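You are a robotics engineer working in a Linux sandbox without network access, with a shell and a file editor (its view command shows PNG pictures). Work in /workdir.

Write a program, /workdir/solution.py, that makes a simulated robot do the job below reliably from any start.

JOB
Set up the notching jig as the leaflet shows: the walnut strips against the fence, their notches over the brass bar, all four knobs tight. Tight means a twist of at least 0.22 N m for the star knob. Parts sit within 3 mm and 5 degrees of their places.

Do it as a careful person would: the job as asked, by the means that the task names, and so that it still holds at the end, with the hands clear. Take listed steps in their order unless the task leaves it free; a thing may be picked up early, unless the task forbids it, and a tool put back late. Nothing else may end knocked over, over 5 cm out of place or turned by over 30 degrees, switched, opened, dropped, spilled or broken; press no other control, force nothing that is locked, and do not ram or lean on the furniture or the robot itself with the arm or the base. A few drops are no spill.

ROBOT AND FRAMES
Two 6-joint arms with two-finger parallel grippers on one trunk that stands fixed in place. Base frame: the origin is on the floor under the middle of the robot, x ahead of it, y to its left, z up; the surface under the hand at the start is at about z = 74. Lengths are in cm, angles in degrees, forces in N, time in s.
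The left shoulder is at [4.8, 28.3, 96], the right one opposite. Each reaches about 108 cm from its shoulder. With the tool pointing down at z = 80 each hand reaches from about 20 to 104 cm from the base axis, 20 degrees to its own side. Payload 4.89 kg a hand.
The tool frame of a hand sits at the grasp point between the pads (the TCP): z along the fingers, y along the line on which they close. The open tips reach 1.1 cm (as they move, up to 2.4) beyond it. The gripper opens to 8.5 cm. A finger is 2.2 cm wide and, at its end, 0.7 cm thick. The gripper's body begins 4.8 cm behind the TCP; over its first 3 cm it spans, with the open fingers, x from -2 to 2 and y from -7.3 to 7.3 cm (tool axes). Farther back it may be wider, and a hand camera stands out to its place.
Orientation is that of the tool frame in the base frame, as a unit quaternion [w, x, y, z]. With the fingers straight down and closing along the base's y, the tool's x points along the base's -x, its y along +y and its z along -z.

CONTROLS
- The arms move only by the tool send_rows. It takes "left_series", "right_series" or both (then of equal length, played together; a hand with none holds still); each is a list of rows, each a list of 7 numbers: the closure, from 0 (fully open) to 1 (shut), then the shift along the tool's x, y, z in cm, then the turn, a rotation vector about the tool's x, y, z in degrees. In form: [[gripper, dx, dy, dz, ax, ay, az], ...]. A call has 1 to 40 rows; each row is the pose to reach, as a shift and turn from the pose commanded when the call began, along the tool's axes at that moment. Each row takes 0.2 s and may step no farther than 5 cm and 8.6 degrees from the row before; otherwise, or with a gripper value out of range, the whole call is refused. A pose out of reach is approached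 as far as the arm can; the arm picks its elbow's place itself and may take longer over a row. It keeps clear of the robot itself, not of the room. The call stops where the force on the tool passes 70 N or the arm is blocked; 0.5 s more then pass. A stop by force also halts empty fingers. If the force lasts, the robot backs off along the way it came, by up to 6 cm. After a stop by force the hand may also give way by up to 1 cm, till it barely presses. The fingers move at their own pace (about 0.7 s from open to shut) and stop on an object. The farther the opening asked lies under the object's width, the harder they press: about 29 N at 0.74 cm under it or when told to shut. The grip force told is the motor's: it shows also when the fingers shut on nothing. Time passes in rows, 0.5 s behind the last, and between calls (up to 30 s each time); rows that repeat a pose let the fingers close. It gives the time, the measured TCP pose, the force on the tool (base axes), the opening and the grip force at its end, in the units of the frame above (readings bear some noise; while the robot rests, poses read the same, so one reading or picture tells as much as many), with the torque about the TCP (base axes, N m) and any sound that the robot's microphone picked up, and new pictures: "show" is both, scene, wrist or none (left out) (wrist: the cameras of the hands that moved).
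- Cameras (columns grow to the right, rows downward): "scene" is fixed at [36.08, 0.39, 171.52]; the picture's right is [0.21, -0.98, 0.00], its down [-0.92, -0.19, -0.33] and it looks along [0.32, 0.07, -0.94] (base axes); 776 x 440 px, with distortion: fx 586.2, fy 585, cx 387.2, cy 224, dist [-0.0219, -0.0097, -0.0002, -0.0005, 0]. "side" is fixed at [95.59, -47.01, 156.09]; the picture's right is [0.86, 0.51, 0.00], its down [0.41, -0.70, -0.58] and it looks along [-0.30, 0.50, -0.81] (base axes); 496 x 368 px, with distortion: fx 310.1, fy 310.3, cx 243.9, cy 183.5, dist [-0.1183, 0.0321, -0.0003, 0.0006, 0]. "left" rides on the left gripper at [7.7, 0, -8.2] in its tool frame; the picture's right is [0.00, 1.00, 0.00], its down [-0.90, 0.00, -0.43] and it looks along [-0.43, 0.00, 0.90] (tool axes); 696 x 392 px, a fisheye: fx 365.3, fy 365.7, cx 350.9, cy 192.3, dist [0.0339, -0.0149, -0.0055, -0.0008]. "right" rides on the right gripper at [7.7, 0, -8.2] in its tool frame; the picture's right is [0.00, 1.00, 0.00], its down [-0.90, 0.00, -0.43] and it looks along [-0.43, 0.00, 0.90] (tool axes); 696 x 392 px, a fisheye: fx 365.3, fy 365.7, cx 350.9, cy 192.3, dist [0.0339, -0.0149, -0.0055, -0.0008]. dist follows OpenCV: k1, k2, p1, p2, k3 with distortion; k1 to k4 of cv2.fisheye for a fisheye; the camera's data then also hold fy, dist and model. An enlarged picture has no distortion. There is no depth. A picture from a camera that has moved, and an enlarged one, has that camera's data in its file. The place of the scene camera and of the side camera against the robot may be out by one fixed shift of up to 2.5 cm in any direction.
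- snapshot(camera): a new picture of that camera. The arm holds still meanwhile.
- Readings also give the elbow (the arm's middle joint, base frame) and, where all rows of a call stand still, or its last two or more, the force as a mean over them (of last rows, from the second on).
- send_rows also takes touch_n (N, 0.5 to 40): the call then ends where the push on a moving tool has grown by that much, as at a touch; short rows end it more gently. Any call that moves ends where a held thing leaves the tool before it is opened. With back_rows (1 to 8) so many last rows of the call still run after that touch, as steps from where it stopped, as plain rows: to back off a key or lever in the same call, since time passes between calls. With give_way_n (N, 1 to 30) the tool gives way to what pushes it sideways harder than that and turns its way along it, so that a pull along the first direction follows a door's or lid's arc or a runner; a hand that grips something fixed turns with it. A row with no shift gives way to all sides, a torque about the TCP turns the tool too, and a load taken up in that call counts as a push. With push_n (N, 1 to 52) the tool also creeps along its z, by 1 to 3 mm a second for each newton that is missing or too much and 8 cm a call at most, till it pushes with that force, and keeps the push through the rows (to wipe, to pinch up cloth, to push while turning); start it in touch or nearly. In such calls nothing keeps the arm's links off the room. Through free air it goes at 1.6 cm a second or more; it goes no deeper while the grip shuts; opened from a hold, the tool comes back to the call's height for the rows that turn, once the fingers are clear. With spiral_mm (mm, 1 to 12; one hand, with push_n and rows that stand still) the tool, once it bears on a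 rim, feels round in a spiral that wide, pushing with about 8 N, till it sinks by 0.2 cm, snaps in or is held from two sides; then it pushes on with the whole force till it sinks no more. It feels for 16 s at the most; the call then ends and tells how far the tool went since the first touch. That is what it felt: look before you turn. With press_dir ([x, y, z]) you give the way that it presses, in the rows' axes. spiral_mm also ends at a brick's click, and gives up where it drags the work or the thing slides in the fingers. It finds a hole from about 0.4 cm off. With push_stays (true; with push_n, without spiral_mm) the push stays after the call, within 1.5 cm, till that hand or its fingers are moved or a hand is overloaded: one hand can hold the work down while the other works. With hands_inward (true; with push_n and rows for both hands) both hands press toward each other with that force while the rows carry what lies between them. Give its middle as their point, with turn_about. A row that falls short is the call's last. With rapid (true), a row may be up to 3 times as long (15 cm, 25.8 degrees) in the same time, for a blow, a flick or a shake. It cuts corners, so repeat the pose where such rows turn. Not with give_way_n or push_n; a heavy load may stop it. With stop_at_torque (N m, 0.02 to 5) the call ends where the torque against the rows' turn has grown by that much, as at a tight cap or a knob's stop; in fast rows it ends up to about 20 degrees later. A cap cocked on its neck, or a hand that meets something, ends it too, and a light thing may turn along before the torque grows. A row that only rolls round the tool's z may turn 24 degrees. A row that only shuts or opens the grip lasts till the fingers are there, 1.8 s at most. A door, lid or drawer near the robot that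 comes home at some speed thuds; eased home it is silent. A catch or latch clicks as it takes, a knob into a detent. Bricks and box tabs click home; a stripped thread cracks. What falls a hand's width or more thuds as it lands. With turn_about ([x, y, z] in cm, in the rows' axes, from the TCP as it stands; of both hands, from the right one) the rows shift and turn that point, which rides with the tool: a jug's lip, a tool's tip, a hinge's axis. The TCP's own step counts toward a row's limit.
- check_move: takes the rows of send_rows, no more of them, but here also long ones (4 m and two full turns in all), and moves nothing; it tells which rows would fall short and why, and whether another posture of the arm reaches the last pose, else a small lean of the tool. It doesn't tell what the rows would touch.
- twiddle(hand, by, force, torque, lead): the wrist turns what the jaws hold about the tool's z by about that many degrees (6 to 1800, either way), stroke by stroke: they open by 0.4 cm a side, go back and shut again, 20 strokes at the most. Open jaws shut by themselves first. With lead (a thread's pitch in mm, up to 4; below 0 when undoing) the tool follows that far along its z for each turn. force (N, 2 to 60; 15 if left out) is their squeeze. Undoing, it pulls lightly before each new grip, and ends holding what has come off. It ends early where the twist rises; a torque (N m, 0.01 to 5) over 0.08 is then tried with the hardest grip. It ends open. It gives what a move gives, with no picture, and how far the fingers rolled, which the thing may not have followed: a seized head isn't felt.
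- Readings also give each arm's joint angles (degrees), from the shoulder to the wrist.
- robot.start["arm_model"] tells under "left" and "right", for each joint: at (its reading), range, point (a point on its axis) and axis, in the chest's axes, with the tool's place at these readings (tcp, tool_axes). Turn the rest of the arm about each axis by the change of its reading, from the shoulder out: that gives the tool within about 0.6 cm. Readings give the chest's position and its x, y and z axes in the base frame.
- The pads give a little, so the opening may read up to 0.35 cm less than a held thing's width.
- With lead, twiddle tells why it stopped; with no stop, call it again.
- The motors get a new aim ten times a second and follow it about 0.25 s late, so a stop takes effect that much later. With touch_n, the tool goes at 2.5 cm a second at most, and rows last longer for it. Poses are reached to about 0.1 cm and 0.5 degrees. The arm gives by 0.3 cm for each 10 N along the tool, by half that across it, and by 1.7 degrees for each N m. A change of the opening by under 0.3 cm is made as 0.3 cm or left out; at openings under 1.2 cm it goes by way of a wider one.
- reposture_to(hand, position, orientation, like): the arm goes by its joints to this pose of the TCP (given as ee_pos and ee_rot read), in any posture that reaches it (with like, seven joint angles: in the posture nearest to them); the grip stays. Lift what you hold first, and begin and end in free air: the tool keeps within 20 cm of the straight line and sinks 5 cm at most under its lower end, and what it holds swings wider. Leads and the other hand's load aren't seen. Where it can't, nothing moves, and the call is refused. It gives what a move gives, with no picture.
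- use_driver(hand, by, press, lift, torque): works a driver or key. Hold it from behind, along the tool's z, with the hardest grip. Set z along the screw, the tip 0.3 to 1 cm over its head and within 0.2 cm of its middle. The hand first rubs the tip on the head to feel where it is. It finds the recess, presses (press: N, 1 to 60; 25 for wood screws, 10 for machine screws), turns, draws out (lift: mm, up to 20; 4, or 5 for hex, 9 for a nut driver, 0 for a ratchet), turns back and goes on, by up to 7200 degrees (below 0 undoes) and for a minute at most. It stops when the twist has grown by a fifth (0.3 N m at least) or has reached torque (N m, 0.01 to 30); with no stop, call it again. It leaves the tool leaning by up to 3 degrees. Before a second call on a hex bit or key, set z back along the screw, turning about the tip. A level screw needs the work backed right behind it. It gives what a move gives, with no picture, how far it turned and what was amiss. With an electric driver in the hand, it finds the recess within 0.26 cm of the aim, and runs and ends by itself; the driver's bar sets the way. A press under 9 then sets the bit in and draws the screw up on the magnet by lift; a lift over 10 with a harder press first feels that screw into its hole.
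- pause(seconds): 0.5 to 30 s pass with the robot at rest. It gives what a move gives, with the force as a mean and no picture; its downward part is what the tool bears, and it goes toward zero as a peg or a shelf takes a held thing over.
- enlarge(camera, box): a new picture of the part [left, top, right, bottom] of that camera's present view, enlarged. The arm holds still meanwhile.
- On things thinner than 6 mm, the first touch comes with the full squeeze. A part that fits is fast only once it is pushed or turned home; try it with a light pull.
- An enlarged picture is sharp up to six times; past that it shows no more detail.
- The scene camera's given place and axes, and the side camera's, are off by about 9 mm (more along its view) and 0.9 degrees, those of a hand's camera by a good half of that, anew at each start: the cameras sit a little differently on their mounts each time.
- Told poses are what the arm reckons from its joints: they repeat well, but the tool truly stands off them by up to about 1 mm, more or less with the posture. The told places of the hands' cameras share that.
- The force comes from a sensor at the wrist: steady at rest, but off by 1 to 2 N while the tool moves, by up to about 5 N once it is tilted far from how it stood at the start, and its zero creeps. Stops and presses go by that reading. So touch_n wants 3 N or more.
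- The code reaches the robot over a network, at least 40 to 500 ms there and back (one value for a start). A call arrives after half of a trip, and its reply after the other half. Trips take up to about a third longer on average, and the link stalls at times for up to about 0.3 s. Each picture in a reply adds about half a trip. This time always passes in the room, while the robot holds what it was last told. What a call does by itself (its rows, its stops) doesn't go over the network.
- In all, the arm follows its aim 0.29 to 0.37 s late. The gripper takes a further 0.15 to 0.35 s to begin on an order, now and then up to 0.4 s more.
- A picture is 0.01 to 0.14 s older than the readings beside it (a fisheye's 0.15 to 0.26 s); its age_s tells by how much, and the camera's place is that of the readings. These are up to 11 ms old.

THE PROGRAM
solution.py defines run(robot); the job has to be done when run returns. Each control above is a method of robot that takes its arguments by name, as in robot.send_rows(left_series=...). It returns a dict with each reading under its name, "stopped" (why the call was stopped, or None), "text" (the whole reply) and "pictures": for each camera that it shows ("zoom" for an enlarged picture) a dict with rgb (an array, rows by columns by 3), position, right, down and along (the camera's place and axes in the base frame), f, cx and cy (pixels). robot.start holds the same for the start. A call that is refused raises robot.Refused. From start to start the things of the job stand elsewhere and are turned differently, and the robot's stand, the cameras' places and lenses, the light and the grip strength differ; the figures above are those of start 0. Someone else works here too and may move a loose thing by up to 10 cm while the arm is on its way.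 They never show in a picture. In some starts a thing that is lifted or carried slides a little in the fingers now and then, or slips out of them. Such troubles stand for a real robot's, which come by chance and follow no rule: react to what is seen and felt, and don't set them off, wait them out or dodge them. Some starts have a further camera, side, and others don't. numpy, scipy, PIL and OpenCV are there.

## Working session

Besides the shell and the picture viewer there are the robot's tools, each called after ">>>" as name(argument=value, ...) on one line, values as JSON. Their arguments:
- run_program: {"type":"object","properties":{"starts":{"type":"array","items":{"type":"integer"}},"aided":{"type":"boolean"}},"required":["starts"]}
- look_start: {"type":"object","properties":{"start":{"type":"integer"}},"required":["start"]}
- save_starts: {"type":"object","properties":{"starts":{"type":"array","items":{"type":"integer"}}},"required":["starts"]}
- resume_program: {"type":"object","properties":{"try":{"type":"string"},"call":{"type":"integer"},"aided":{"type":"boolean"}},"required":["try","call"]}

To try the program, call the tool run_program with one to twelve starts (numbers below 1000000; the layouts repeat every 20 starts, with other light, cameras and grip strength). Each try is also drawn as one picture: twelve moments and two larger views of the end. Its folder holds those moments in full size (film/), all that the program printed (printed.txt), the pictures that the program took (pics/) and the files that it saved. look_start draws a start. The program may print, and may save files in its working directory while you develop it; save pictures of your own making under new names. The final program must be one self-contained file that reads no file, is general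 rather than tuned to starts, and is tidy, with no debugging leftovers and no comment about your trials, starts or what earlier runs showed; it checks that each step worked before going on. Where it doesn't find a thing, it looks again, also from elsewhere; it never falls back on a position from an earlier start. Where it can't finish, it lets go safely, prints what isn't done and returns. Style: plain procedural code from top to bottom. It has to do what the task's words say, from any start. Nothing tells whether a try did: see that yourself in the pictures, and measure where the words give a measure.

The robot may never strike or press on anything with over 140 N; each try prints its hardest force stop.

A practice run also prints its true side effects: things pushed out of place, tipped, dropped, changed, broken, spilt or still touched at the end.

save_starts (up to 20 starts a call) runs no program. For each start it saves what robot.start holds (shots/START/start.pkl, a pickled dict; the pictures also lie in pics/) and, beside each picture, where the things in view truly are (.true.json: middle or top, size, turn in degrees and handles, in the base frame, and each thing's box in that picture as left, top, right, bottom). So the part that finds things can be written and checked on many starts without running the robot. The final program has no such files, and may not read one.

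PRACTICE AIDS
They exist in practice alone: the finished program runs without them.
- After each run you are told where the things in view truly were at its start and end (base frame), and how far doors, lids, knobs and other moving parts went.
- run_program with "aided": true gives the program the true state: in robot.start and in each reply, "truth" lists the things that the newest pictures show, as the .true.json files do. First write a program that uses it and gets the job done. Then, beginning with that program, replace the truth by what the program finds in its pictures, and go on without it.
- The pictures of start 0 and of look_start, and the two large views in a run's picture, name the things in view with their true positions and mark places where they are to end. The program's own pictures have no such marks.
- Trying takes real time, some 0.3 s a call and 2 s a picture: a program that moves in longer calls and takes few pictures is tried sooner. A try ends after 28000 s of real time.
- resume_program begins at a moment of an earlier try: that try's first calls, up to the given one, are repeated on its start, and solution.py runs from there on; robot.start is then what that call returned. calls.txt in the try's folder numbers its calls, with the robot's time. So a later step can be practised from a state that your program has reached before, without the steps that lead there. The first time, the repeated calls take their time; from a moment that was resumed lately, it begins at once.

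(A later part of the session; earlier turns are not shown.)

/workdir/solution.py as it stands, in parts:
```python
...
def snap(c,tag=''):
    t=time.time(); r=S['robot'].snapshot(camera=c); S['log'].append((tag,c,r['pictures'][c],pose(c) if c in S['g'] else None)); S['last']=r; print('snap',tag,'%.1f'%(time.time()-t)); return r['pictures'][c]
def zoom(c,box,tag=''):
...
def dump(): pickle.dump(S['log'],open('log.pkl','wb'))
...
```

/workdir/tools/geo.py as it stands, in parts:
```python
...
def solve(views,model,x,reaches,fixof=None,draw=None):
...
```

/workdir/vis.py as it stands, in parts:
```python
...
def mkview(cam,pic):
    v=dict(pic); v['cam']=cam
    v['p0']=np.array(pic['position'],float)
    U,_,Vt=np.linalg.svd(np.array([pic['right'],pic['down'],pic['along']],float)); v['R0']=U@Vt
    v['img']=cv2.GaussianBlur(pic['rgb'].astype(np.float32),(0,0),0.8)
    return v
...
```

View /tmp/m.png

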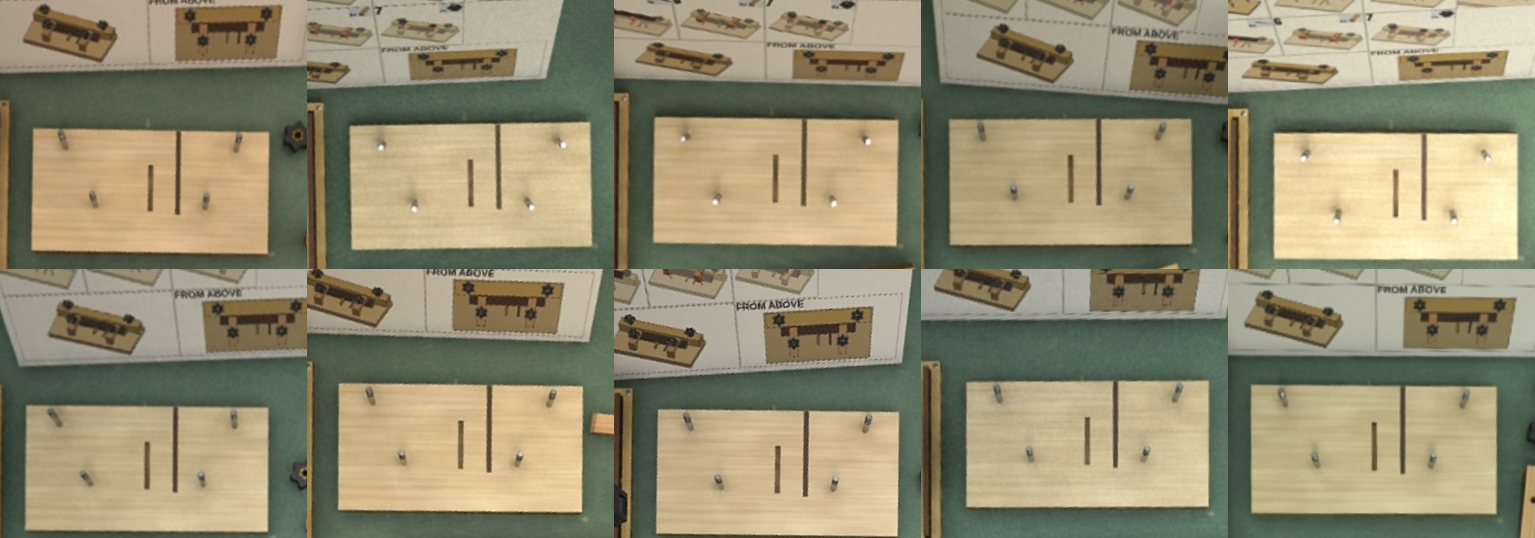

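```bash
cd /workdir; mkdir -p src; cat > src/a_base.py <<'EOF'
"""Sets up the notching jig: fence, two knobs, brass bar, four strips, two hold-down arms, two knobs.

Lengths are in cm, angles in degrees. A pose is a pair (position, rotation matrix) in the base frame.
"""
import cv2
import numpy as np
from scipy.spatial.transform import Rotation

HANDS = ("left", "right")
OTHER = {"left": "right", "right": "left"}
SIDE = {"left": 1, "right": -1}
UP = np.array([0.0, 0.0, 1.0])
FINGERS_DOWN = np.diag([-1.0, 1.0, -1.0])
FULL_GAP = 8.5

# What the program has learnt so far: readings, camera corrections, where the board and the placed parts are.
S = {}


class Failed(Exception):
    """A step did not work."""


# ---------------------------------------------------------------- geometry

def turn(*vector):
    return cv2.Rodrigues(np.radians(np.array(vector, float).ravel()))[0]


def turn_z(angle):
    return turn(0, 0, angle)


def turn_vector(rotation):
    return Rotation.from_matrix(rotation).as_rotvec(degrees=True)


def wrap(angle, period=360.0):
    return (angle + period / 2) % period - period / 2


def unit(vector):
    return vector / (np.linalg.norm(vector, axis=-1, keepdims=True) + 1e-12)


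def chain(a, b):
    return a[0] + a[1] @ b[0], a[1] @ b[1]


def inverse(a):
    return -a[1].T @ a[0], a[1].T


def place_points(pose, points):
    return np.asarray(points, float) @ pose[1].T + pose[0]


def level(position, yaw=0.0):
    return np.array(position, float), turn_z(yaw)


def raised(pose, height):
    return pose[0] + height * UP, pose[1]


def heading(rotation):
    """The turn about the vertical, told by the y axis, which stays level in tools and parts."""
    return np.degrees(np.arctan2(-rotation[0, 1], rotation[1, 1]))


def lean(rotation):
    return np.degrees(np.arccos(np.clip(abs(rotation[2, 2]), 0, 1)))


def pointing_down(yaw, pitch=0.0):
    return turn_z(yaw) @ FINGERS_DOWN @ turn(0, pitch, 0)


def on_board(x, y, z, yaw=0.0):
    return chain(S["board"], level((x, y, z), yaw))


# ---------------------------------------------------------------- moving

def call(name, **arguments):
    reply = getattr(S["robot"], name)(**arguments)
    S["now"].update({key: value for key, value in reply.items() if key.startswith(HANDS)})
    return reply


def tool(hand):
    w, x, y, z = S["now"][hand + "_ee_rot"]
    return np.array(S["now"][hand + "_ee_pos"]) + S["shift"][hand], Rotation.from_quat([x, y, z, w]).as_matrix()


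def gap(hand):
    return S["now"][hand + "_finger_gap"]


def force(hand):
    return np.array(S["now"][hand + "_contact_force"], float)


def tip_depth(opening):
    """How far the finger tips reach beyond the TCP; they swing on an arc."""
    return np.sqrt(5.7 ** 2 - (opening / 2 - 0.55) ** 2) - 3.25


def wrist_yaw(hand, rotation):
    """The heading within the range that this wrist can turn through."""
    middle = -25 * SIDE[hand]
    return middle + wrap(heading(rotation) - middle)


def rows_to(hand, start, goals, step):
    """Poses from start through the goals, in steps that one row may take."""
    poses = []
    for goal in goals:
        yaw0, yaw1 = wrist_yaw(hand, start[1]), wrist_yaw(hand, goal[1])
        rest = turn_z(-yaw0) @ start[1]
        tilt = turn_vector(rest.T @ turn_z(-yaw1) @ goal[1])
        count = int(max(np.linalg.norm(goal[0] - start[0]) / step, (abs(yaw1 - yaw0) + np.linalg.norm(tilt)) / 8)) + 1
        for share in np.arange(1, count + 1) / count:
            poses.append((start[0] + share * (goal[0] - start[0]),
                          turn_z(yaw0 + share * (yaw1 - yaw0)) @ rest @ turn(share * tilt)))
        start = goal
    return poses


def move(hand, *goals, opening=None, step=4.0, rest=0, **options):
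    """Takes the tool through the goals in straight lines; gives the last reply."""
    if opening is not None:
        S["closure"][hand] = float(np.clip(1 - opening / FULL_GAP, 0, 1))
    poses = rows_to(hand, tool(hand), goals or [tool(hand)], step)
    poses += [poses[-1]] * rest
    while poses:
        start, rows = inverse(tool(hand)), []
        while poses and len(rows) < 40:
            shift, rotation = chain(start, poses[0])
            if rows and np.linalg.norm(turn_vector(rotation)) > 168:
                break
            rows.append([S["closure"][hand], *map(float, shift), *map(float, turn_vector(rotation))])
            poses.pop(0)
        reply = call("send_rows", **{hand + "_series": rows}, **options)
        if reply["stopped"]:
            break
        if poses:
            poses = rows_to(hand, tool(hand), poses[:1], step) + poses[1:]
    return reply


def nudge(hand, shift, **options):
    position, rotation = tool(hand)
    return move(hand, (position + np.array(shift, float), rotation), **options)


def set_fingers(hand, opening):
    return move(hand, opening=opening, rest=1)


def settle_at(hand, goal, within=0.03):
    """Corrects the tool's pose till the readings agree with the goal."""
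    for _ in range(4):
        position, rotation = tool(hand)
        if np.linalg.norm(position - goal[0]) < within and np.linalg.norm(turn_vector(rotation.T @ goal[1])) < 0.25:
            break
        move(hand, goal, rest=1)


def travel(hand, goal, height, **options):
    """Rises to the height, crosses over and comes down on the goal."""
    start = tool(hand)
    goals = [raised(start, height - start[0][2])] if start[0][2] < height - 0.5 else []
    if goal[0][2] < height - 0.5:
        goals.append(raised(goal, height - goal[0][2]))
    return move(hand, *goals, goal, **options)


def park(hand):
    spot = np.array([50.0, 46.0 * SIDE[hand], S["table"] + 30])
    if np.linalg.norm(tool(hand)[0] - spot) > 2:
        travel(hand, (spot, pointing_down(0)), S["table"] + 16)
EOF
cat > src/b_see.py <<'EOF'


# ---------------------------------------------------------------- cameras

def make_view(camera, picture):
    """A picture with its camera's told pose (axes as columns) and, for a hand, the fingers that are in its way."""
    view = dict(picture, camera=camera, blocks=[])
    u, _, vt = np.linalg.svd(np.array([picture["right"], picture["down"], picture["along"]], float).T)
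    view["told"] = np.array(picture["position"], float), u @ vt
    view["smooth"] = cv2.GaussianBlur(picture["rgb"].astype(np.float32), (0, 0), 0.8)
    if camera in HANDS:
        view["tool"] = tool(camera)
        view["blocks"] = finger_blocks(camera)
    return view


def finger_blocks(hand):
    """Boxes (pose, low corner, high corner) that hold the fingers and the gripper's body."""
    half, tip = gap(hand) / 2, tip_depth(gap(hand))
    boxes = [((-2.2, -7.5, -16), (2.2, 7.5, -4.6))]
    for sign in (1, -1):
        for low, high in (((-1.25, half - 0.03, -5), (1.25, half + 1.0, tip + 0.15)),
                          ((-1.5, half + 0.6, -5), (1.5, half + 2.4, tip - 1.8))):
            corners = np.array([low, high]) * (1, sign, 1)
            boxes.append((corners.min(0), corners.max(0)))
    return [(tool(hand), np.array(low, float), np.array(high, float)) for low, high in boxes]


def camera_pose(view, correction=None):
    """The told pose, put right by a shift and turn on the mount (6 numbers) and a shift in the base frame."""
    if correction is None:
        correction = S["correction"][view["camera"]]
    position, rotation = chain(view["told"], (correction[:3], turn(correction[3:])))
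    return position + S["camera shift"][view["camera"]], rotation


def project(view, points, correction=None):
    position, rotation = camera_pose(view, correction)
    local = (np.asarray(points, float) - position) @ rotation
    depth = np.maximum(local[..., 2], 1e-3)
    x, y = local[..., 0] / depth, local[..., 1] / depth
    k, r2 = view.get("dist"), x * x + y * y
    if k is not None and view["model"] == "fisheye":
        radius = np.sqrt(r2) + 1e-12
        angle = np.arctan(radius)
        scale = angle * np.polyval([*k[::-1], 1], angle ** 2) / radius
        x, y = x * scale, y * scale
    elif k is not None:
        scale = np.polyval([k[4], k[1], k[0], 1], np.minimum(r2, 1.2))
        x, y = (x * scale + 2 * k[2] * x * y + k[3] * (r2 + 2 * x * x),
                y * scale + k[2] * (r2 + 2 * y * y) + 2 * k[3] * x * y)
    return np.stack([view["f"] * x + view["cx"], view.get("fy", view["f"]) * y + view["cy"]], -1)


def in_picture(view, pixels, margin=2):
    height, width = view["rgb"].shape[:2]
    return ((pixels > margin) & (pixels < (width - 1 - margin, height - 1 - margin))).all(-1)


def hidden(view, points, blocks=()):
    """Which points lie behind the fingers or behind other boxes."""
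    eye = camera_pose(view)[0]
    behind = np.zeros(points.shape[:-1], bool)
    for (position, rotation), low, high in [*view["blocks"], *blocks]:
        origin, rays = (eye - position) @ rotation, (points - eye) @ rotation + 1e-9
        a, b = (low - origin) / rays, (high - origin) / rays
        enter, leave = np.minimum(a, b).max(-1), np.maximum(a, b).min(-1)
        behind |= (enter < leave) & (enter < 0.997) & (leave > 0)
    return behind


def pixel_size(view, point):
    return np.linalg.norm(point - camera_pose(view)[0]) / view["f"]


def snapshot(camera):
    return make_view(camera, call("snapshot", camera=camera)["pictures"][camera])


def close_up(hand, point, radius):
    """An enlarged picture of what lies within the radius of the point."""
    view = dict(S["lens"][hand], told=chain(tool(hand), S["mount"][hand]))
    height, width = view["rgb"].shape[:2]
    half = np.clip(radius / pixel_size(view, point), 60, height / 2 - 2)
    middle = np.clip(project(view, point), half, (width - half, height - half))
    box = [int(value) for value in (*(middle - half), *(middle + half))]
    return make_view(hand, call("enlarge", camera=hand, box=box)["pictures"]["zoom"])


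def viewpoint(hand, point, distance, yaw=0.0, pitch=0.0, above=0.0):
    """The tool's pose at which the camera has the point so many degrees above its picture's middle."""
    rotation = pointing_down(yaw, pitch)
    seen = chain(S["mount"][hand], (distance * turn(above, 0, 0) @ UP, np.eye(3)))[0]
    return np.array(point, float) - rotation @ seen, rotation


# ---------------------------------------------------------------- shapes
# A shape is an array of samples of its edges: point, tangent and the normals of the two faces that meet there.

def edge(start, end, normal_a, normal_b, spacing):
    start, end = np.array(start, float), np.array(end, float)
    count = max(3, int(np.linalg.norm(end - start) / spacing))
    return [(start + share * (end - start), unit(end - start), normal_a, normal_b)
            for share in (np.arange(count) + 1) / (count + 1)]


def outline(corners, z, spacing):
    """A closed line that is drawn on a level face."""
    return [sample for a, b in zip(corners, np.roll(corners, -1, 0))
            for sample in edge((*a, z), (*b, z), UP, UP, spacing)]


def rectangle(x0, x1, y0, y1):
    return np.array([(x0, y0), (x1, y0), (x1, y1), (x0, y1)], float)


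def ring(x, y, z, radius, count=16, ripple=0.0, normal=UP):
    """A circle on a level face; with a ripple, a six-pointed star."""
    def point(angle):
        reach = radius + ripple * np.cos(6 * angle)
        return np.array([x + reach * np.cos(angle), y + reach * np.sin(angle), z])
    return [(point(a), unit(point(a + 0.01) - point(a - 0.01)), normal, normal)
            for a in (np.arange(count) + 0.5) * 2 * np.pi / count]


def prism(profile, half_width, spacing):
    """The edges of an anticlockwise (x, z) profile that is drawn out along y."""
    corners = np.array([(x, 0, z) for x, z in profile], float)
    across, samples = np.array([0.0, 1.0, 0.0]), []
    normals = np.cross(across, unit(np.roll(corners, -1, 0) - corners))
    for i, corner in enumerate(corners):
        following = corners[(i + 1) % len(corners)]
        for side in (across, -across):
            samples += edge(corner + half_width * side, following + half_width * side, normals[i], side, spacing)
        samples += edge(corner - half_width * across, corner + half_width * across, normals[i - 1], normals[i],
                        min(spacing, half_width / 3))
    return samples


def block(half_length, half_width, height, spacing):
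    return prism([(-half_length, -height), (half_length, -height), (half_length, 0), (-half_length, 0)],
                 half_width, spacing)


# Each thing has its origin on its top face, at its middle or its hole, and its length along x.
# The board alone is longer in y: its x runs from the hold-down studs toward the fence.
BOARD_HEIGHT = 2.0
STUD_TOP = 4.6
FENCE_STUDS = [(5.6, 11.2), (5.6, -11.2)]
ARM_STUDS = [(-2.0, 7.2), (-2.0, -7.2)]
SLOT = rectangle(-2.65, 3.45, -0.325, 0.325)
MARK = rectangle(-3.02, 8.0, -3.9, -3.3)
ARM_PROFILE = [(-4.2, -3.2), (-2.8, -3.2), (-2.8, -1.2), (5.2, -1.2), (5.2, -0.3), (4.7, 0), (-4.2, 0)]
SHAPES = {
    "board": outline(rectangle(-8, 8, -15.5, 15.5), 0, 1.0) + outline(SLOT, 0, 0.4) + outline(MARK, 0, 0.6),
    "fence": block(15, 2.1, 3.2, 0.8) + ring(11.2, 0, 0, 0.45) + ring(-11.2, 0, 0, 0.45),
    "bar": block(3, 0.3, 1.7, 0.25),
    "strip": block(10.8, 0.35, 2.0, 0.5),
    "arm": prism(ARM_PROFILE, 1.2, 0.4) + ring(0, 0, 0, 0.45),
    "knob": ring(0, 0, 0, 0.5, 24) + ring(0, 0, 0, 0.655, 48, 0.1) + ring(0, 0, 0, 1.6, 48, 0.25),
}
SHAPES = {kind: np.array(samples, float) for kind, samples in SHAPES.items()}
BOXES = {
    "board": [((-8, -15.5, -2), (8, 15.5, 0))],
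    "fence": [((-15, -2.1, -3.2), (15, 2.1, 0))],
    "bar": [((-3, -0.3, -1.7), (3, 0.3, 0))],
    "strip": [((-10.8, -0.35, -2), (10.8, 0.35, 0))],
    "arm": [((-4.2, -1.2, -1.2), (4.7, 1.2, 0)), ((-4.2, -1.2, -3.2), (-2.8, 1.2, -1.2))],
    "knob": [((-1.7, -1.7, -1.4), (1.7, 1.7, 0)), ((-0.9, -0.9, -2.4), (0.9, 0.9, -1.4))],
}


def blocks_of(kind, pose, grown=0.0):
    return [(pose, np.array(low) - grown, np.array(high) + grown) for low, high in BOXES[kind]]


def placed_blocks():
    return [box for kind, pose in S["placed"] for box in blocks_of(kind, pose, -0.02)]


# ---------------------------------------------------------------- fitting shapes to pictures

def visible_samples(view, kind, pose, blocks):
    shape = SHAPES[kind]
    points = place_points(pose, shape[:, 0])
    sight = unit(camera_pose(view)[0] - points)
    facing = np.sort(np.einsum("nij,nj->ni", shape[:, 2:] @ pose[1].T, sight), axis=1)
    shown = (facing[:, 0] > 0.2) | ((facing[:, 0] < 0) & (facing[:, 1] > 0))
    shown &= in_picture(view, project(view, points), 5)
    return shape[shown & ~hidden(view, points, [*blocks, *blocks_of(kind, pose, -0.04)])]


def find_edges(view, pose, samples, reach):
    """For each sample: the nearby edge in the picture, the normal it was sought along, and its contrast."""
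    points = place_points(pose, samples[:, 0])
    pixels = project(view, points)
    along = unit(project(view, points + 0.02 * samples[:, 1] @ pose[1].T) - pixels)
    normals = along[:, ::-1] * (-1, 1)
    steps = np.arange(-reach - 1.5, reach + 1.51, 0.5)
    profile = 0
    for slide in (-1.5, 0, 1.5):
        grid = ((pixels + slide * along)[:, None] + steps[:, None] * normals[:, None]).astype(np.float32)
        profile += cv2.remap(view["smooth"], grid, None, cv2.INTER_LINEAR, borderMode=cv2.BORDER_REPLICATE) / 3
    slope, steps = np.linalg.norm(profile[:, 4:] - profile[:, :-4], axis=2), steps[2:-2]
    before, middle, after = slope[:, :-2], slope[:, 1:-1], slope[:, 2:]
    peaks = middle * ((middle >= after) & (middle > before))
    best = np.arange(len(pixels)), np.argmax(np.sqrt(peaks) * np.exp(-0.5 * (steps[1:-1] / reach) ** 2), axis=1)
    fine = 0.5 * (before[best] - after[best]) / np.minimum(before[best] - 2 * middle[best] + after[best], -1e-6)
    offsets = steps[1:-1][best[1]] + 0.5 * np.clip(fine, -1, 1)
    return pixels + offsets[:, None] * normals, normals, peaks[best]


def fit_numbers(kind, views, model, spread, reaches, blocks=()):
    """Finds the numbers, each near zero within its spread, at which model(numbers) -> (pose, camera correction)
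    lays the shape on the pictures' edges. Gives them with the share of the visible samples that lie on an edge."""
    spread, numbers, share = np.array(spread, float), np.zeros(len(spread)), 0.0
    for reach in reaches:
        pose, correction = model(numbers)
        matches, shown = [], 0
        for view in views:
            if correction is not None:
                S["correction"][view["camera"]] = correction
            samples = visible_samples(view, kind, pose, blocks)
            if len(samples):
                size = pixel_size(view, place_points(pose, samples[:, 0].mean(0)))
                pixels = max(2.5, reach / size)
                found, normals, contrast = find_edges(view, pose, samples, pixels)
                good = contrast > 5
                matches.append((view, samples[good, 0], found[good], normals[good], max(0.6, pixels / 4),
                                max(1.0, 0.04 / size)))
                shown += len(samples)
        if sum(len(match[1]) for match in matches) < 10:
            return numbers, 0.0

        def misses(values):
            at, fix = model(values)
            return np.concatenate([((project(view, place_points(at, points), fix) - found) * normals).sum(1)
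                                   for view, points, found, normals, _, _ in matches])

        scale, near = (np.concatenate([np.full(len(match[1]), match[i]) for match in matches]) for i in (4, 5))
        miss = misses(numbers)
        slopes = np.stack([(misses(numbers + 1e-3 * axis) - miss) / 1e-3 for axis in np.eye(len(spread))], 1)
        change = np.zeros(len(spread))
        for _ in range(8):
            weights = 0.25 / (scale ** 2 + (miss + slopes @ change) ** 2)
            change = -np.linalg.solve(slopes.T @ (weights[:, None] * slopes) + np.diag(spread ** -2),
                                      slopes.T @ (weights * miss) + numbers / spread ** 2)
        numbers = numbers + change
        share = np.sum(np.abs(miss + slopes @ change) < near) / shown
    return numbers, share


def fit(kind, pose, views, spread, reaches=(0.5, 0.3, 0.15, 0.08, 0.05), blocks=(), axes=None):
    """The pose near the given one that fits the pictures, and how well it does (0 to 1).
    The spread tells how far it may be off: three shifts and three turns along the axes (those of the base)."""
    axes = np.eye(3) if axes is None else axes

    def model(numbers):
        return (pose[0] + axes @ numbers[:3], turn(axes @ numbers[3:]) @ pose[1]), None

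    numbers, share = fit_numbers(kind, views, model, spread, reaches, blocks)
    return model(numbers)[0], share


def calibrate(hand):
    """Looks at the board from several sides to learn how the camera sits on this hand, and where the board is."""
    views = []
    for yaw, pitch, distance in ((0, 15, 32), (0, -20, 24), (50, 10, 26), (100, -5, 21), (0, 5, 19),
                                 (-100, -5, 21), (-50, 10, 26)):
        move(hand, viewpoint(hand, S["board"][0], distance, yaw * SIDE[hand], pitch), rest=2)
        views.append(close_up(hand, S["board"][0], 20))
    terms = np.vstack([np.hstack([view["tool"][1], np.eye(3)]) for view in views])
    offsets = np.concatenate([view["told"][0] - view["tool"][0] for view in views])
    mount, drift = np.split(np.linalg.lstsq(terms, offsets, rcond=None)[0], 2)
    S["mount"][hand] = mount, S["mount"][hand][1]
    S["camera shift"][hand] = -drift
    board = S["board"]
    board = fit("board", board, views[:1], (2, 2, 0.01, 0.01, 0.01, 3), (1.5, 1.0, 0.5, 0.3))[0]

    def model(numbers):
        return (board[0] + numbers[:3], turn_z(numbers[3]) @ board[1]), numbers[4:]

    numbers, share = fit_numbers("board", views, model, (1, 1, 1, 2, 1, 1, 1, 1, 1, 1),
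                                 (1.2, 1.0, 0.7, 0.4, 0.25, 0.12, 0.08, 0.05))
    if share < 0.6:
        raise Failed("the %s camera does not make out the board" % hand)
    board, S["correction"][hand] = model(numbers)
    return board


def start_up(robot):
    cameras = robot.start["pictures"]
    S.clear()
    S.update({"robot": robot, "now": dict(robot.start), "table": 74.0, "placed": [], "lens": {}, "mount": {},
              "closure": {hand: 0.0 for hand in HANDS}, "shift": {hand: np.zeros(3) for hand in HANDS},
              "correction": {camera: np.zeros(6) for camera in cameras},
              "camera shift": {camera: np.zeros(3) for camera in cameras}})
    for hand in HANDS:
        S["lens"][hand] = make_view(hand, cameras[hand])
        S["mount"][hand] = chain(inverse(tool(hand)), S["lens"][hand]["told"])
EOF
cat > src/dev.py <<'EOF'


# ======== dev
import time, pickle, os, traceback
np.set_printoptions(precision=2, suppress=True, linewidth=200)
LOG=[]
_call=call
VERB=[True]
def call(name, **a):
    r=_call(name, **a)
    S['n']=S.get('n',0)+1
    if 'truth' in r and r.get('pictures'): S['truth']=r['truth']
    if name not in('snapshot','enlarge','check_move') and VERB[0]:
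        h=a.get('hand') or ('left' if 'left_series' in a else 'right')
        o={k:v for k,v in a.items() if not k.endswith('series') and k!='hand'}
        extra=[l for l in r['text'].split('\n') if not l.startswith(('clock','left_','right_','chest','left joints','right joints'))]
        p,R=tool(h)
        print(f"  #{S['n']} {r.get('clock')} {name[:4]} {h[0]} {o or ''} p{p} y{heading(R):.1f} l{lean(R):.1f} F{force(h)} T{S['now'][h+'_torque']} g{gap(h)}/{S['now'][h+'_finger_force']}", ' | '.join(extra)[:400])
    return r
_mv=make_view
def make_view(c,p):
    v=_mv(c,p); v['n']=S.get('n',0); return v
def truth(name,t=None): return [x for x in (t or S.get('truth') or S['robot'].start['truth']) if name in x['name']]
def tell(name='',cam='scene'):
    call('snapshot',camera=cam)
    for x in truth(name): print('   TRUE',x['name'],x['centre'],x['yaw'],x['tilt'],{k:v for k,v in x.items() if k not in('name','centre','size','yaw','tilt','foot_top_z','box')} or '')
def fp(p): return f"{p[0]} y{heading(p[1]):.2f} t{turn_vector(turn_z(-heading(p[1]))@p[1])[:2]}"
def draw(view,kind,pose,name,blocks=()):
    im=view['rgb'].copy(); s=visible_samples(view,kind,pose,blocks)
    if len(s):
        q=project(view,place_points(pose,s[:,0])); f,n,c=find_edges(view,pose,s,3)
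        for a,b,k in zip(q,f,c): cv2.circle(im,tuple(int(t) for t in np.round(a*8)),10,(0,80,255) if k>5 and np.linalg.norm(a-b)<1.5 else (255,0,0),-1,cv2.LINE_AA,3)
    cv2.imwrite(name+'.jpg',im[...,::-1])
def save_state(name='state'):
    pickle.dump({k:v for k,v in S.items() if k not in('robot',)},open(name+'.pkl','wb'))
def load_state(path):
    st=pickle.load(open(path,'rb')); now=S['now']; S.update(st); S['now']=now
    for h in HANDS:
        if S['now'][h+'_finger_force']<5: S['closure'][h]=float(np.clip(1-gap(h)/8.5,0,1))
        else: S['closure'][h]=1.0
EOF
cat > src/exp.py <<'EOF'
def run(robot):
    start_up(robot)
    t0=robot.start['truth']
    b=truth('board')[0]['centre']; S['board']=level((b[0]+.5,b[1]-.5,76),0.5)
    park('right')
    bl=calibrate('left'); print('board L',fp(bl),S['correction']['left'],S['mount']['left'][0],S['camera shift']['left'])
    S['board']=bl
    park('left')
    br=calibrate('right'); print('board R',fp(br),S['correction']['right'],S['mount']['right'][0],S['camera shift']['right'])
    d=bl[0]-br[0]; S['shift']['right']=d; S['camera shift']['right']=S['camera shift']['right']+d
    save_state()
    # finger depth
    h='right'
    for o in (8.5,6,4.5,3.5,2.4,1.5,0.7,0):
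        travel(h,(on_board(-5.5,0,3.6)[0],pointing_down(0)),84 if o==8.5 else 0,opening=o,rest=3)
        nudge(h,(0,0,-3),step=0.25,touch_n=3)
        print('opening',o,gap(h),'depth',tool(h)[0][2]-S['board'][0][2],tip_depth(gap(h)))
    g=(on_board(-5.5,0,5)[0],pointing_down(0))
    for i in range(4): move(h,g,rest=1); print(tool(h)[0]-g[0],turn_vector(tool(h)[1]@g[1].T))
    for d in (0.05,0.05,0.05,-0.05,-0.05,0.1,-0.1,0.02,0.02):
        p=tool(h)[0]; nudge(h,(0,d,0),rest=1); print(d,tool(h)[0]-p)
EOF
cat > mk.sh <<'EOF'
cat src/[a-z]_*.py src/dev.py src/exp.py > solution.py; python3 -m py_compile solution.py
EOF
sh mk.sh
```

```text
(no output)
```

>>> run_program(starts=[0], aided=true)

```text
start 0: the program ran to its end; ended at 97 s after 59 calls; force stops 0; side effects: none; picture: runs/006_start0/film.png
truly, at the start (base frame, cm): notching board middle [69.5, 2.9, 77.3], turned -90.0 degrees; pine fence middle [54.9, 3.2, 75.6], turned -93.0 degrees; brass index bar middle [48.7, 25.8, 74.8], turned 139.0 degrees; walnut strip middle [69.5, 34.2, 75.7], turned 0.0 degrees; walnut strip middle [69.5, 30.6, 75.7], turned 0.0 degrees; walnut strip middle [69.5, 27.0, 75.7], turned 0.0 degrees; walnut strip middle [69.5, 23.4, 75.7], turned 0.0 degrees; hold-down arm middle [61.8, -24.4, 75.6], turned -147.0 degrees; hold-down arm middle [47.9, -10.2, 74.8], turned 14.0 degrees; star knob middle [83.5, -22.6, 75.2], turned -47.0 degrees; star knob middle [71.6, -22.5, 75.2], turned -89.0 degrees; star knob middle [77.0, -16.4, 75.2], turned 82.0 degrees; star knob middle [85.7, -30.7, 75.2], turned 58.0 degrees
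truly, at the end (base frame, cm): notching board middle [69.5, 2.9, 77.3], turned -90.0 degrees; pine fence middle [54.9, 3.2, 75.6], turned -93.0 degrees; brass index bar middle [48.7, 25.8, 74.8], turned 139.0 degrees; walnut strip middle [69.5, 34.2, 75.7], turned 0.0 degrees; walnut strip middle [69.5, 30.6, 75.7], turned 0.0 degrees; walnut strip middle [69.5, 27.0, 75.7], turned 0.0 degrees; walnut strip middle [69.5, 23.4, 75.7], turned 0.0 degrees; hold-down arm middle [61.8, -24.4, 75.6], turned -147.0 degrees; hold-down arm middle [47.9, -10.2, 74.8], turned 14.0 degrees; star knob middle [83.5, -22.6, 75.2], turned -47.0 degrees; star knob middle [71.6, -22.5, 75.2], turned -89.0 degrees; star knob middle [77.0, -16.4, 75.2], turned 82.0 degrees; star knob middle [85.7, -30.7, 75.2], turned 58.0 degrees; leaflet middle [96.0, 3.6, 87.3], turned -88.0 degrees
d r  p[64.04  2.88 79.58] y0.2 l0.0 F[ 0.   0.  -0.4] T[-0.02, 0.02, -0.01] g0.68/0.0 
  #44 79.3 send r {'touch_n': 3} p[64.    2.9  78.43] y0.2 l0.0 F[0.  0.2 0.7] T[-0.03, 0.03, 0.02] g0.68/0.1 stopped in row 7 (right hand): the force on the tool changed by as much as was asked; the commanded pose now lies on the row's line, as far along as the tool got
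opening 0.7 0.68 depth 2.4681711836694546 2.4461302653643733
  #45 80.8 send r  p[64.04  2.79 79.56] y-0.3 l0.0 F[-0.1  0.  -0.2] T[-0.02, 0.0, -0.01] g0.0/24.1 
  #46 82.8 send r {'touch_n': 3} p[64.02  2.79 78.38] y-0.3 l0.0 F[-0.1 -0.6  0.8] T[0.08, -0.02, 0.0] g0.0/21.7 stopped in row 7 (right hand): the force on the tool changed by as much as was asked; the commanded pose now lies on the row's line, as far along as the tool got
opening 0 0.0 depth 2.4181711836694575 2.423402858955108
  #47 83.9 send r  p[63.97  2.88 80.93] y0.2 l0.1 F[-0.4  0.  -0.1] T[-0.03, -0.05, -0.01] g0.0/23.2 
[-0.01  0.04 -0.03] [0.   0.11 0.23]
  #48 85.0 send r  p[63.97  2.88 80.92] y-0.3 l0.1 F[-0.1  0.4  0. ] T[-0.08, 0.0, 0.01] g0.0/23.1 
[-0.01  0.04 -0.04] [ 0.    0.11 -0.34]
  #49 86.0 send r  p[63.98  2.8  81.03] y0.2 l0.1 F[-0.1  0.3 -0.1] T[-0.07, 0.0, -0.01] g0.0/23.2 
[-0.   -0.04  0.07] [0.   0.11 0.23]
  #50 87.1 send r  p[63.99  2.78 80.95] y0.2 l0.1 F[ 0.1  0.3 -0.3] T[-0.07, 0.02, 0.0] g0.0/23.4 
[ 0.01 -0.06 -0.01] [0.   0.11 0.23]
  #51 88.2 send r  p[63.98  2.88 80.94] y0.2 l0.1 F[ 0.4  0.2 -0.2] T[-0.03, 0.08, 0.0] g0.0/23.5 
0.05 [-0.01  0.1  -0.01]
  #52 89.2 send r  p[63.98  2.88 80.95] y0.2 l0.1 F[ 0.1 -0.1 -0.1] T[-0.02, 0.04, -0.01] g0.0/23.5 
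0.05 [0.   0.   0.01]
  #53 90.3 send r  p[63.95  2.99 80.95] y0.2 l0.1 F[ 0.1 -0.5  0.2] T[0.06, 0.02, -0.01] g0.0/23.3 
0.05 [-0.03  0.11  0.  ]
  #54 91.4 send r  p[63.95  2.99 80.95] y0.2 l0.1 F[ 0.4 -0.5  0. ] T[0.06, 0.07, 0.0] g0.0/23.0 
-0.05 [0. 0. 0.]
  #55 92.5 send r  p[63.98  2.88 80.94] y0.2 l0.1 F[ 0.  -0.2 -0.1] T[0.0, 0.01, -0.01] g0.0/23.4 
-0.05 [ 0.03 -0.11 -0.01]
  #56 93.5 send r  p[63.94  3.   80.95] y0.2 l0.1 F[-0.1 -0.5  0. ] T[0.06, -0.01, -0.02] g0.0/23.7 
0.1 [-0.04  0.12  0.01]
  #57 94.6 send r  p[63.96  2.88 80.95] y0.2 l0.1 F[0.5 0.  0.2] T[-0.01, 0.08, -0.01] g0.0/23.3 
-0.1 [ 0.02 -0.12  0.  ]
  #58 95.7 send r  p[63.96  2.89 80.95] y0.2 l0.1 F[ 0.3 -0.3  0.3] T[0.03, 0.05, -0.01] g0.0/23.0 
0.02 [0.   0.01 0.  ]
  #59 96.7 send r  p[63.96  2.89 80.95] y0.2 l0.1 F[ 0.3 -0.1  0.5] T[0.0, 0.04, 0.0] g0.0/23.5 
0.02 [0. 0. 0.]
```

```bash
cd /workdir; D=$(ls -d runs/* | tail -1); grep -v "^  #" $D/printed.txt; grep touch $D/printed.txt | head -3
```

```text
board L [69.48  2.83 75.96] y-0.14 t[ 0. -0.] [-0.21 -0.12  0.82 -0.1   0.32  0.09] [ 7.7  -0.01 -8.17] [-0.05 -0.05  0.05]
board R [69.47  2.87 75.99] y-0.06 t[0. 0.] [ 0.07 -0.28 -0.39  0.34  0.09 -0.35] [ 7.7  -0.01 -8.17] [0.05 0.15 0.14]
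opening 8.5 8.51 depth 1.1181711836694603 1.0816249837676395
opening 6 6.04 depth 1.9081711836694666 1.8870322171463947
opening 4.5 4.52 depth 2.1881711836694677 2.1874534480765906
opening 3.5 3.51 depth 2.328171183669454 2.321173574750656
opening 2.4 2.43 depth 2.4281711836694626 2.4110754278670408
opening 1.5 1.52 depth 2.4381711836694677 2.4461302653643733
opening 0.7 0.68 depth 2.4681711836694546 2.4461302653643733
opening 0 0.0 depth 2.4181711836694575 2.423402858955108
[-0.01  0.04 -0.03] [0.   0.11 0.23]
[-0.01  0.04 -0.04] [ 0.    0.11 -0.34]
[-0.   -0.04  0.07] [0.   0.11 0.23]
[ 0.01 -0.06 -0.01] [0.   0.11 0.23]
0.05 [-0.01  0.1  -0.01]
0.05 [0.   0.   0.01]
0.05 [-0.03  0.11  0.  ]
-0.05 [0. 0. 0.]
-0.05 [ 0.03 -0.11 -0.01]
0.1 [-0.04  0.12  0.01]
-0.1 [ 0.02 -0.12  0.  ]
0.02 [0.   0.01 0.  ]
0.02 [0. 0. 0.]
  #32 57.6 send r {'touch_n': 3} p[64.    2.85 77.08] y-0.3 l0.1 F[ 0.4 -0.4  0.6] T[0.03, 0.09, -0.01] g8.51/0.0 stopped in row 13 (right hand): the force on the tool changed by as much as was asked; the commanded pose now lies on the row's line, as far along as the tool got
  #34 61.5 send r {'touch_n': 3} p[64.    2.87 77.87] y-0.3 l0.1 F[-0.2  0.   0.6] T[-0.02, 0.0, 0.01] g6.04/0.4 stopped in row 9 (right hand): the force on the tool changed by as much as was asked; the commanded pose now lies on the row's line, as far along as the tool got
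  #36 65.2 send r {'touch_n': 3} p[63.95  2.84 78.15] y0.2 l0.0 F[-0.4  0.1  0.2] T[-0.03, -0.05, 0.01] g4.52/0.1 stopped in row 8 (right hand): the force on the tool changed by as much as was asked; the commanded pose now lies on the row's line, as far along as the tool got
```

```bash
cd /workdir; cat > src/exp.py <<'EOF'
def refine(h,kind,pose,yaw,dist,radius,pitch=10):
    move(h,viewpoint(h,pose[0],dist,yaw,pitch),rest=2)
    v=close_up(h,pose[0],radius)
    p,q=fit(kind,pose,[v],(1,1,.05,.2,.2,5)); print('fit',kind,fp(p),round(q,2)); draw(v,kind,p,f'f{v["n"]}')
    return p
def run(robot):
    start_up(robot)
    load_state('/workdir/runs/006_start0/state.pkl')
    h='right'
    fence=refine(h,'fence',level((54.9,3.2,77.2),87),0,30,18)
    R=pointing_down(heading(fence[1]))
    g=(fence[0]+(0,0,-2.5+tip_depth(4.2)),R)
    travel(h,g,86,opening=6.0,rest=1)
    set_fingers(h,0)
    inh=chain(inverse(tool(h)),fence)
    goal=on_board(5.6,0,3.2,90)
    travel(h,chain(raised(goal,5.1),inverse(inh)),86,step=2.5,rest=2)
    v=close_up(h,tool(h)[0],10)
    o='left'
    move(o,(on_board(5.6+3,21,0)[0]+(0,0,16),pointing_down(0)),rest=2)
    w=close_up(o,on_board(5.6,11.2,6)[0],8)
    w['blocks']+=finger_blocks(h)
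    pred=chain(tool(h),inh)
    for vs in ([v],[w],[v,w]):
        p,q=fit('fence',pred,vs,(.5,.05,.3,.5,2,.5),axes=tool(h)[1]); print('held',fp(chain(inverse(pred),p)),q)
    draw(v,'fence',p,'h1'); draw(w,'fence',p,'h2')
    inh=chain(inverse(tool(h)),p)
    settle_at(h,chain(raised(goal,5.0),inverse(inh)),0.06)
    move(h,chain(raised(goal,-.3),inverse(inh)),step=.3,touch_n=10)
    print('fence at',fp(chain(inverse(goal),chain(tool(h),inh))))
    set_fingers(h,5.5); nudge(h,(0,0,8)); park('left')
    tell()
    knob=refine(h,'knob',level((71.6,-22.5,76.4),90),0,18,3.5)
    g=(knob[0]+(0,0,-1.4+tip_depth(3.5)),pointing_down(wrap(heading(knob[1]),60)))
    travel(h,g,82,opening=5.5,rest=1)
    set_fingers(h,0)
    inh=chain(inverse(tool(h)),knob)
    goal=on_board(5.6,-11.2,4.6+2.4+0.4,heading(knob[1])-heading(tool(h)[1]))
    travel(h,chain(goal,inverse(inh)),86,step=2.5,rest=2)
    v=close_up(h,goal[0],3.5); pred=chain(tool(h),inh)
    p,q=fit('knob',pred,[v],(.3,.1,.1,1,3,3),axes=tool(h)[1]); print('held',fp(chain(inverse(pred),p)),q); draw(v,'knob',p,'h3')
    inh=chain(inverse(tool(h)),p)
    settle_at(h,chain(goal,inverse(inh)),0.06)
    nudge(h,(0,0,-2.2),step=.2,touch_n=4)
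    print('knob bottom over board',chain(tool(h),inh)[0]-S['board'][0]-(0,0,2.4))
    S['inh']=inh; save_state()
    call('twiddle',hand=h,by=360,force=15,torque=0.3,lead=1.25)
    tell('knob')
    call('twiddle',hand=h,by=1800,force=15,torque=0.3,lead=1.25)
    tell()
    draw(close_up(h,goal[0],4),'knob',p,'h4')
EOF
sh mk.sh; sed -n 28,32p runs/006_start0/calls.txt
```

```text
28 48.1 s enlarge
29 51.0 s send_rows
30 51.1 s enlarge
31 54.5 s send_rows
32 57.6 s send_rows
```

>>> resume_program(try="006_start0", call=30, aided=true)

```text
start 0: the program crashed; ended at 51 s after 0 calls; force stops 0; side effects: none; picture: runs/007_start0/film.png
truly, at the start (base frame, cm): notching board middle [69.5, 2.9, 77.3], turned -90.0 degrees; pine fence middle [54.9, 3.2, 75.6], turned -93.0 degrees; brass index bar middle [48.7, 25.8, 74.8], turned 139.0 degrees; walnut strip middle [69.5, 34.2, 75.7], turned 0.0 degrees; walnut strip middle [69.5, 30.6, 75.7], turned 0.0 degrees; walnut strip middle [69.5, 27.0, 75.7], turned 0.0 degrees; walnut strip middle [69.5, 23.4, 75.7], turned 0.0 degrees; hold-down arm middle [61.8, -24.4, 75.6], turned -147.0 degrees; hold-down arm middle [47.9, -10.2, 74.8], turned 14.0 degrees; star knob middle [83.5, -22.6, 75.2], turned -47.0 degrees; star knob middle [71.6, -22.5, 75.2], turned -89.0 degrees; star knob middle [77.0, -16.4, 75.2], turned 82.0 degrees; star knob middle [85.7, -30.7, 75.2], turned 58.0 degrees
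truly, at the end (base frame, cm): notching board middle [69.5, 2.9, 77.3], turned -90.0 degrees; pine fence middle [54.9, 3.2, 75.6], turned -93.0 degrees; brass index bar middle [48.7, 25.8, 74.8], turned 139.0 degrees; walnut strip middle [69.5, 34.2, 75.7], turned 0.0 degrees; walnut strip middle [69.5, 30.6, 75.7], turned 0.0 degrees; walnut strip middle [69.5, 27.0, 75.7], turned 0.0 degrees; walnut strip middle [69.5, 23.4, 75.7], turned 0.0 degrees; hold-down arm middle [61.8, -24.4, 75.6], turned -147.0 degrees; hold-down arm middle [47.9, -10.2, 74.8], turned 14.0 degrees; star knob middle [83.5, -22.6, 75.2], turned -47.0 degrees; star knob middle [71.6, -22.5, 75.2], turned -89.0 degrees; star knob middle [77.0, -16.4, 75.2], turned 82.0 degrees; star knob middle [85.7, -30.7, 75.2], turned 58.0 degrees; leaflet middle [96.0, 3.6, 87.3], turned -88.0 degrees
Traceback (most recent call last):
  File "solution.py", line 529, in run
    start_up(robot)
    ~~~~~~~~^^^^^^^
  File "solution.py", line 481, in start_up
    S["lens"][hand] = make_view(hand, cameras[hand])
                                      ~~~~~~~^^^^^^
KeyError: 'left'
```

```bash
cd /workdir; cat >> src/dev.py <<'EOF'
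def resume(robot,path):
    S.clear(); S.update(pickle.load(open(path,'rb'))); S['robot']=robot
    call('pause',seconds=0.5)
EOF
python3 - <<'EOF'
s=open('src/exp.py').read()
s=s.replace("    start_up(robot)\n    load_state('/workdir/runs/006_start0/state.pkl')","    resume(robot,'/workdir/runs/006_start0/state.pkl')")
open('src/exp.py','w').write(s)
EOF
sh mk.sh
```

```text
(no output)
```

>>> resume_program(try="006_start0", call=30, aided=true)

```text
start 0: the program ran to its end; ended at 198 s after 31 calls; force stops 0; side effects: none; picture: runs/008_start0/film.png
truly, at the start (base frame, cm): notching board middle [69.5, 2.9, 77.3], turned -90.0 degrees; pine fence middle [54.9, 3.2, 75.6], turned -93.0 degrees; brass index bar middle [48.7, 25.8, 74.8], turned 139.0 degrees; walnut strip middle [69.5, 34.2, 75.7], turned 0.0 degrees; walnut strip middle [69.5, 30.6, 75.7], turned 0.0 degrees; walnut strip middle [69.5, 27.0, 75.7], turned 0.0 degrees; walnut strip middle [69.5, 23.4, 75.7], turned 0.0 degrees; hold-down arm middle [61.8, -24.4, 75.6], turned -147.0 degrees; hold-down arm middle [47.9, -10.2, 74.8], turned 14.0 degrees; star knob middle [83.5, -22.6, 75.2], turned -47.0 degrees; star knob middle [71.6, -22.5, 75.2], turned -89.0 degrees; star knob middle [77.0, -16.4, 75.2], turned 82.0 degrees; star knob middle [85.7, -30.7, 75.2], turned 58.0 degrees
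truly, at the end (base frame, cm): notching board middle [69.5, 2.9, 77.3], turned -90.0 degrees; pine fence middle [75.1, 2.9, 77.6], turned -90.0 degrees; brass index bar middle [48.7, 25.8, 74.8], turned 139.0 degrees; walnut strip middle [69.5, 34.2, 75.7], turned 0.0 degrees; walnut strip middle [69.5, 30.6, 75.7], turned 0.0 degrees; walnut strip middle [69.5, 27.0, 75.7], turned 0.0 degrees; walnut strip middle [69.5, 23.4, 75.7], turned 0.0 degrees; hold-down arm middle [61.8, -24.4, 75.6], turned -147.0 degrees; hold-down arm middle [47.9, -10.2, 74.8], turned 14.0 degrees; star knob middle [83.5, -22.6, 75.2], turned -47.0 degrees; star knob middle [75.1, -8.3, 80.7], turned -72.0 degrees; star knob middle [77.0, -16.4, 75.2], turned 82.0 degrees; star knob middle [85.7, -30.7, 75.2], turned 58.0 degrees; leaflet middle [96.0, 3.6, 87.3], turned -88.0 degrees
d-down arm [61.8, -24.4, 75.6] -147.0 0 
   TRUE hold-down arm [47.9, -10.2, 74.8] 14.0 14 
   TRUE star knob [83.5, -22.6, 75.2] -47.0 0 
   TRUE star knob [71.6, -22.5, 75.2] -89.0 0 
   TRUE star knob [77.0, -16.4, 75.2] 82.0 0 
   TRUE star knob [85.7, -30.7, 75.2] 58.0 0 
   TRUE leaflet [96.0, 3.6, 87.3] -88.0 0 
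  #49 86.5 send r  p[ 73.01 -22.49  84.25] y-0.0 l10.1 F[ 0.1  0.6 -0.1] T[-0.09, 0.03, 0.0] g5.57/0.1 
fit knob [ 71.54 -22.58  76.39] y89.36 t[ 0.01 -0.  ] 0.29
  #51 89.0 send r  p[ 71.52 -22.59  77.31] y29.2 l0.2 F[0.1 0.2 0.8] T[-0.04, 0.01, 0.01] g5.57/0.0 
  #52 91.0 send r  p[ 71.52 -22.58  77.33] y29.2 l0.2 F[-0.2 -0.1  0.7] T[0.01, -0.02, 0.0] g4.01/28.7 
  #53 94.3 send r  p[75.01 -8.37 84.35] y0.1 l0.3 F[0.1 0.3 0.4] T[-0.03, 0.01, 0.01] g4.01/28.5 
held [ 0.02 -0.   -0.05] y-1.29 t[0.83 0.14] 0.31666666666666665
  #55 95.5 send r  p[74.98 -8.37 84.34] y1.1 l0.8 F[-0.1 -0.3  0.3] T[0.02, 0.01, 0.01] g4.01/28.6 
  #56 97.6 send r {'touch_n': 4} p[74.99 -8.35 83.25] y1.1 l0.8 F[0.1 0.  1.1] T[0.03, 0.04, 0.0] g4.01/28.7 stopped in row 8 (right hand): the force on the tool changed by as much as was asked; the commanded pose now lies on the row's line, as far along as the tool got
knob bottom over board [  5.55 -11.18   3.89]
  #57 127.9 twid r {'by': 360, 'force': 15, 'torque': 0.3, 'lead': 1.25} p[75.07 -8.33 83.17] y1.4 l1.0 F[-0.5 -0.1  0.6] T[0.0, -0.07, -0.01] g5.87/0.1 fingers rolled: 360.0 | strokes: 4
   TRUE star knob [83.5, -22.6, 75.2] -47.0 0 
   TRUE star knob [75.1, -8.3, 81.0] -116.0 0 
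   TRUE star knob [77.0, -16.4, 75.2] 82.0 0 
   TRUE star knob [85.7, -30.7, 75.2] 58.0 0 
  #59 197.7 twid r {'by': 1800, 'force': 15, 'torque': 0.3, 'lead': 1.25} p[75.04 -8.36 82.78] y-138.9 l1.3 F[ 0.  -0.4  0.3] T[0.02, 0.0, 0.0] g5.97/0.0 fingers rolled: 1040.0 | strokes: 7
   TRUE notching board [69.5, 2.9, 77.3] -90.0 0 
   TRUE pine fence [75.1, 2.9, 77.6] -90.0 0 
   TRUE brass index bar [48.7, 25.8, 74.8] 139.0 0 
   TRUE walnut strip [69.5, 34.2, 75.7] 0.0 0 
   TRUE walnut strip [69.5, 30.6, 75.7] 0.0 0 
   TRUE walnut strip [69.5, 27.0, 75.7] 0.0 0 
   TRUE walnut strip [69.5, 23.4, 75.7] 0.0 0 
   TRUE hold-down arm [61.8, -24.4, 75.6] -147.0 0 
   TRUE hold-down arm [47.9, -10.2, 74.8] 14.0 14 
   TRUE star knob [83.5, -22.6, 75.2] -47.0 0 
   TRUE star knob [75.1, -8.3, 80.7] -72.0 0 
   TRUE star knob [77.0, -16.4, 75.2] 82.0 0 
   TRUE star knob [85.7, -30.7, 75.2] 58.0 0 
   TRUE leaflet [96.0, 3.6, 87.3] -88.0 0
```

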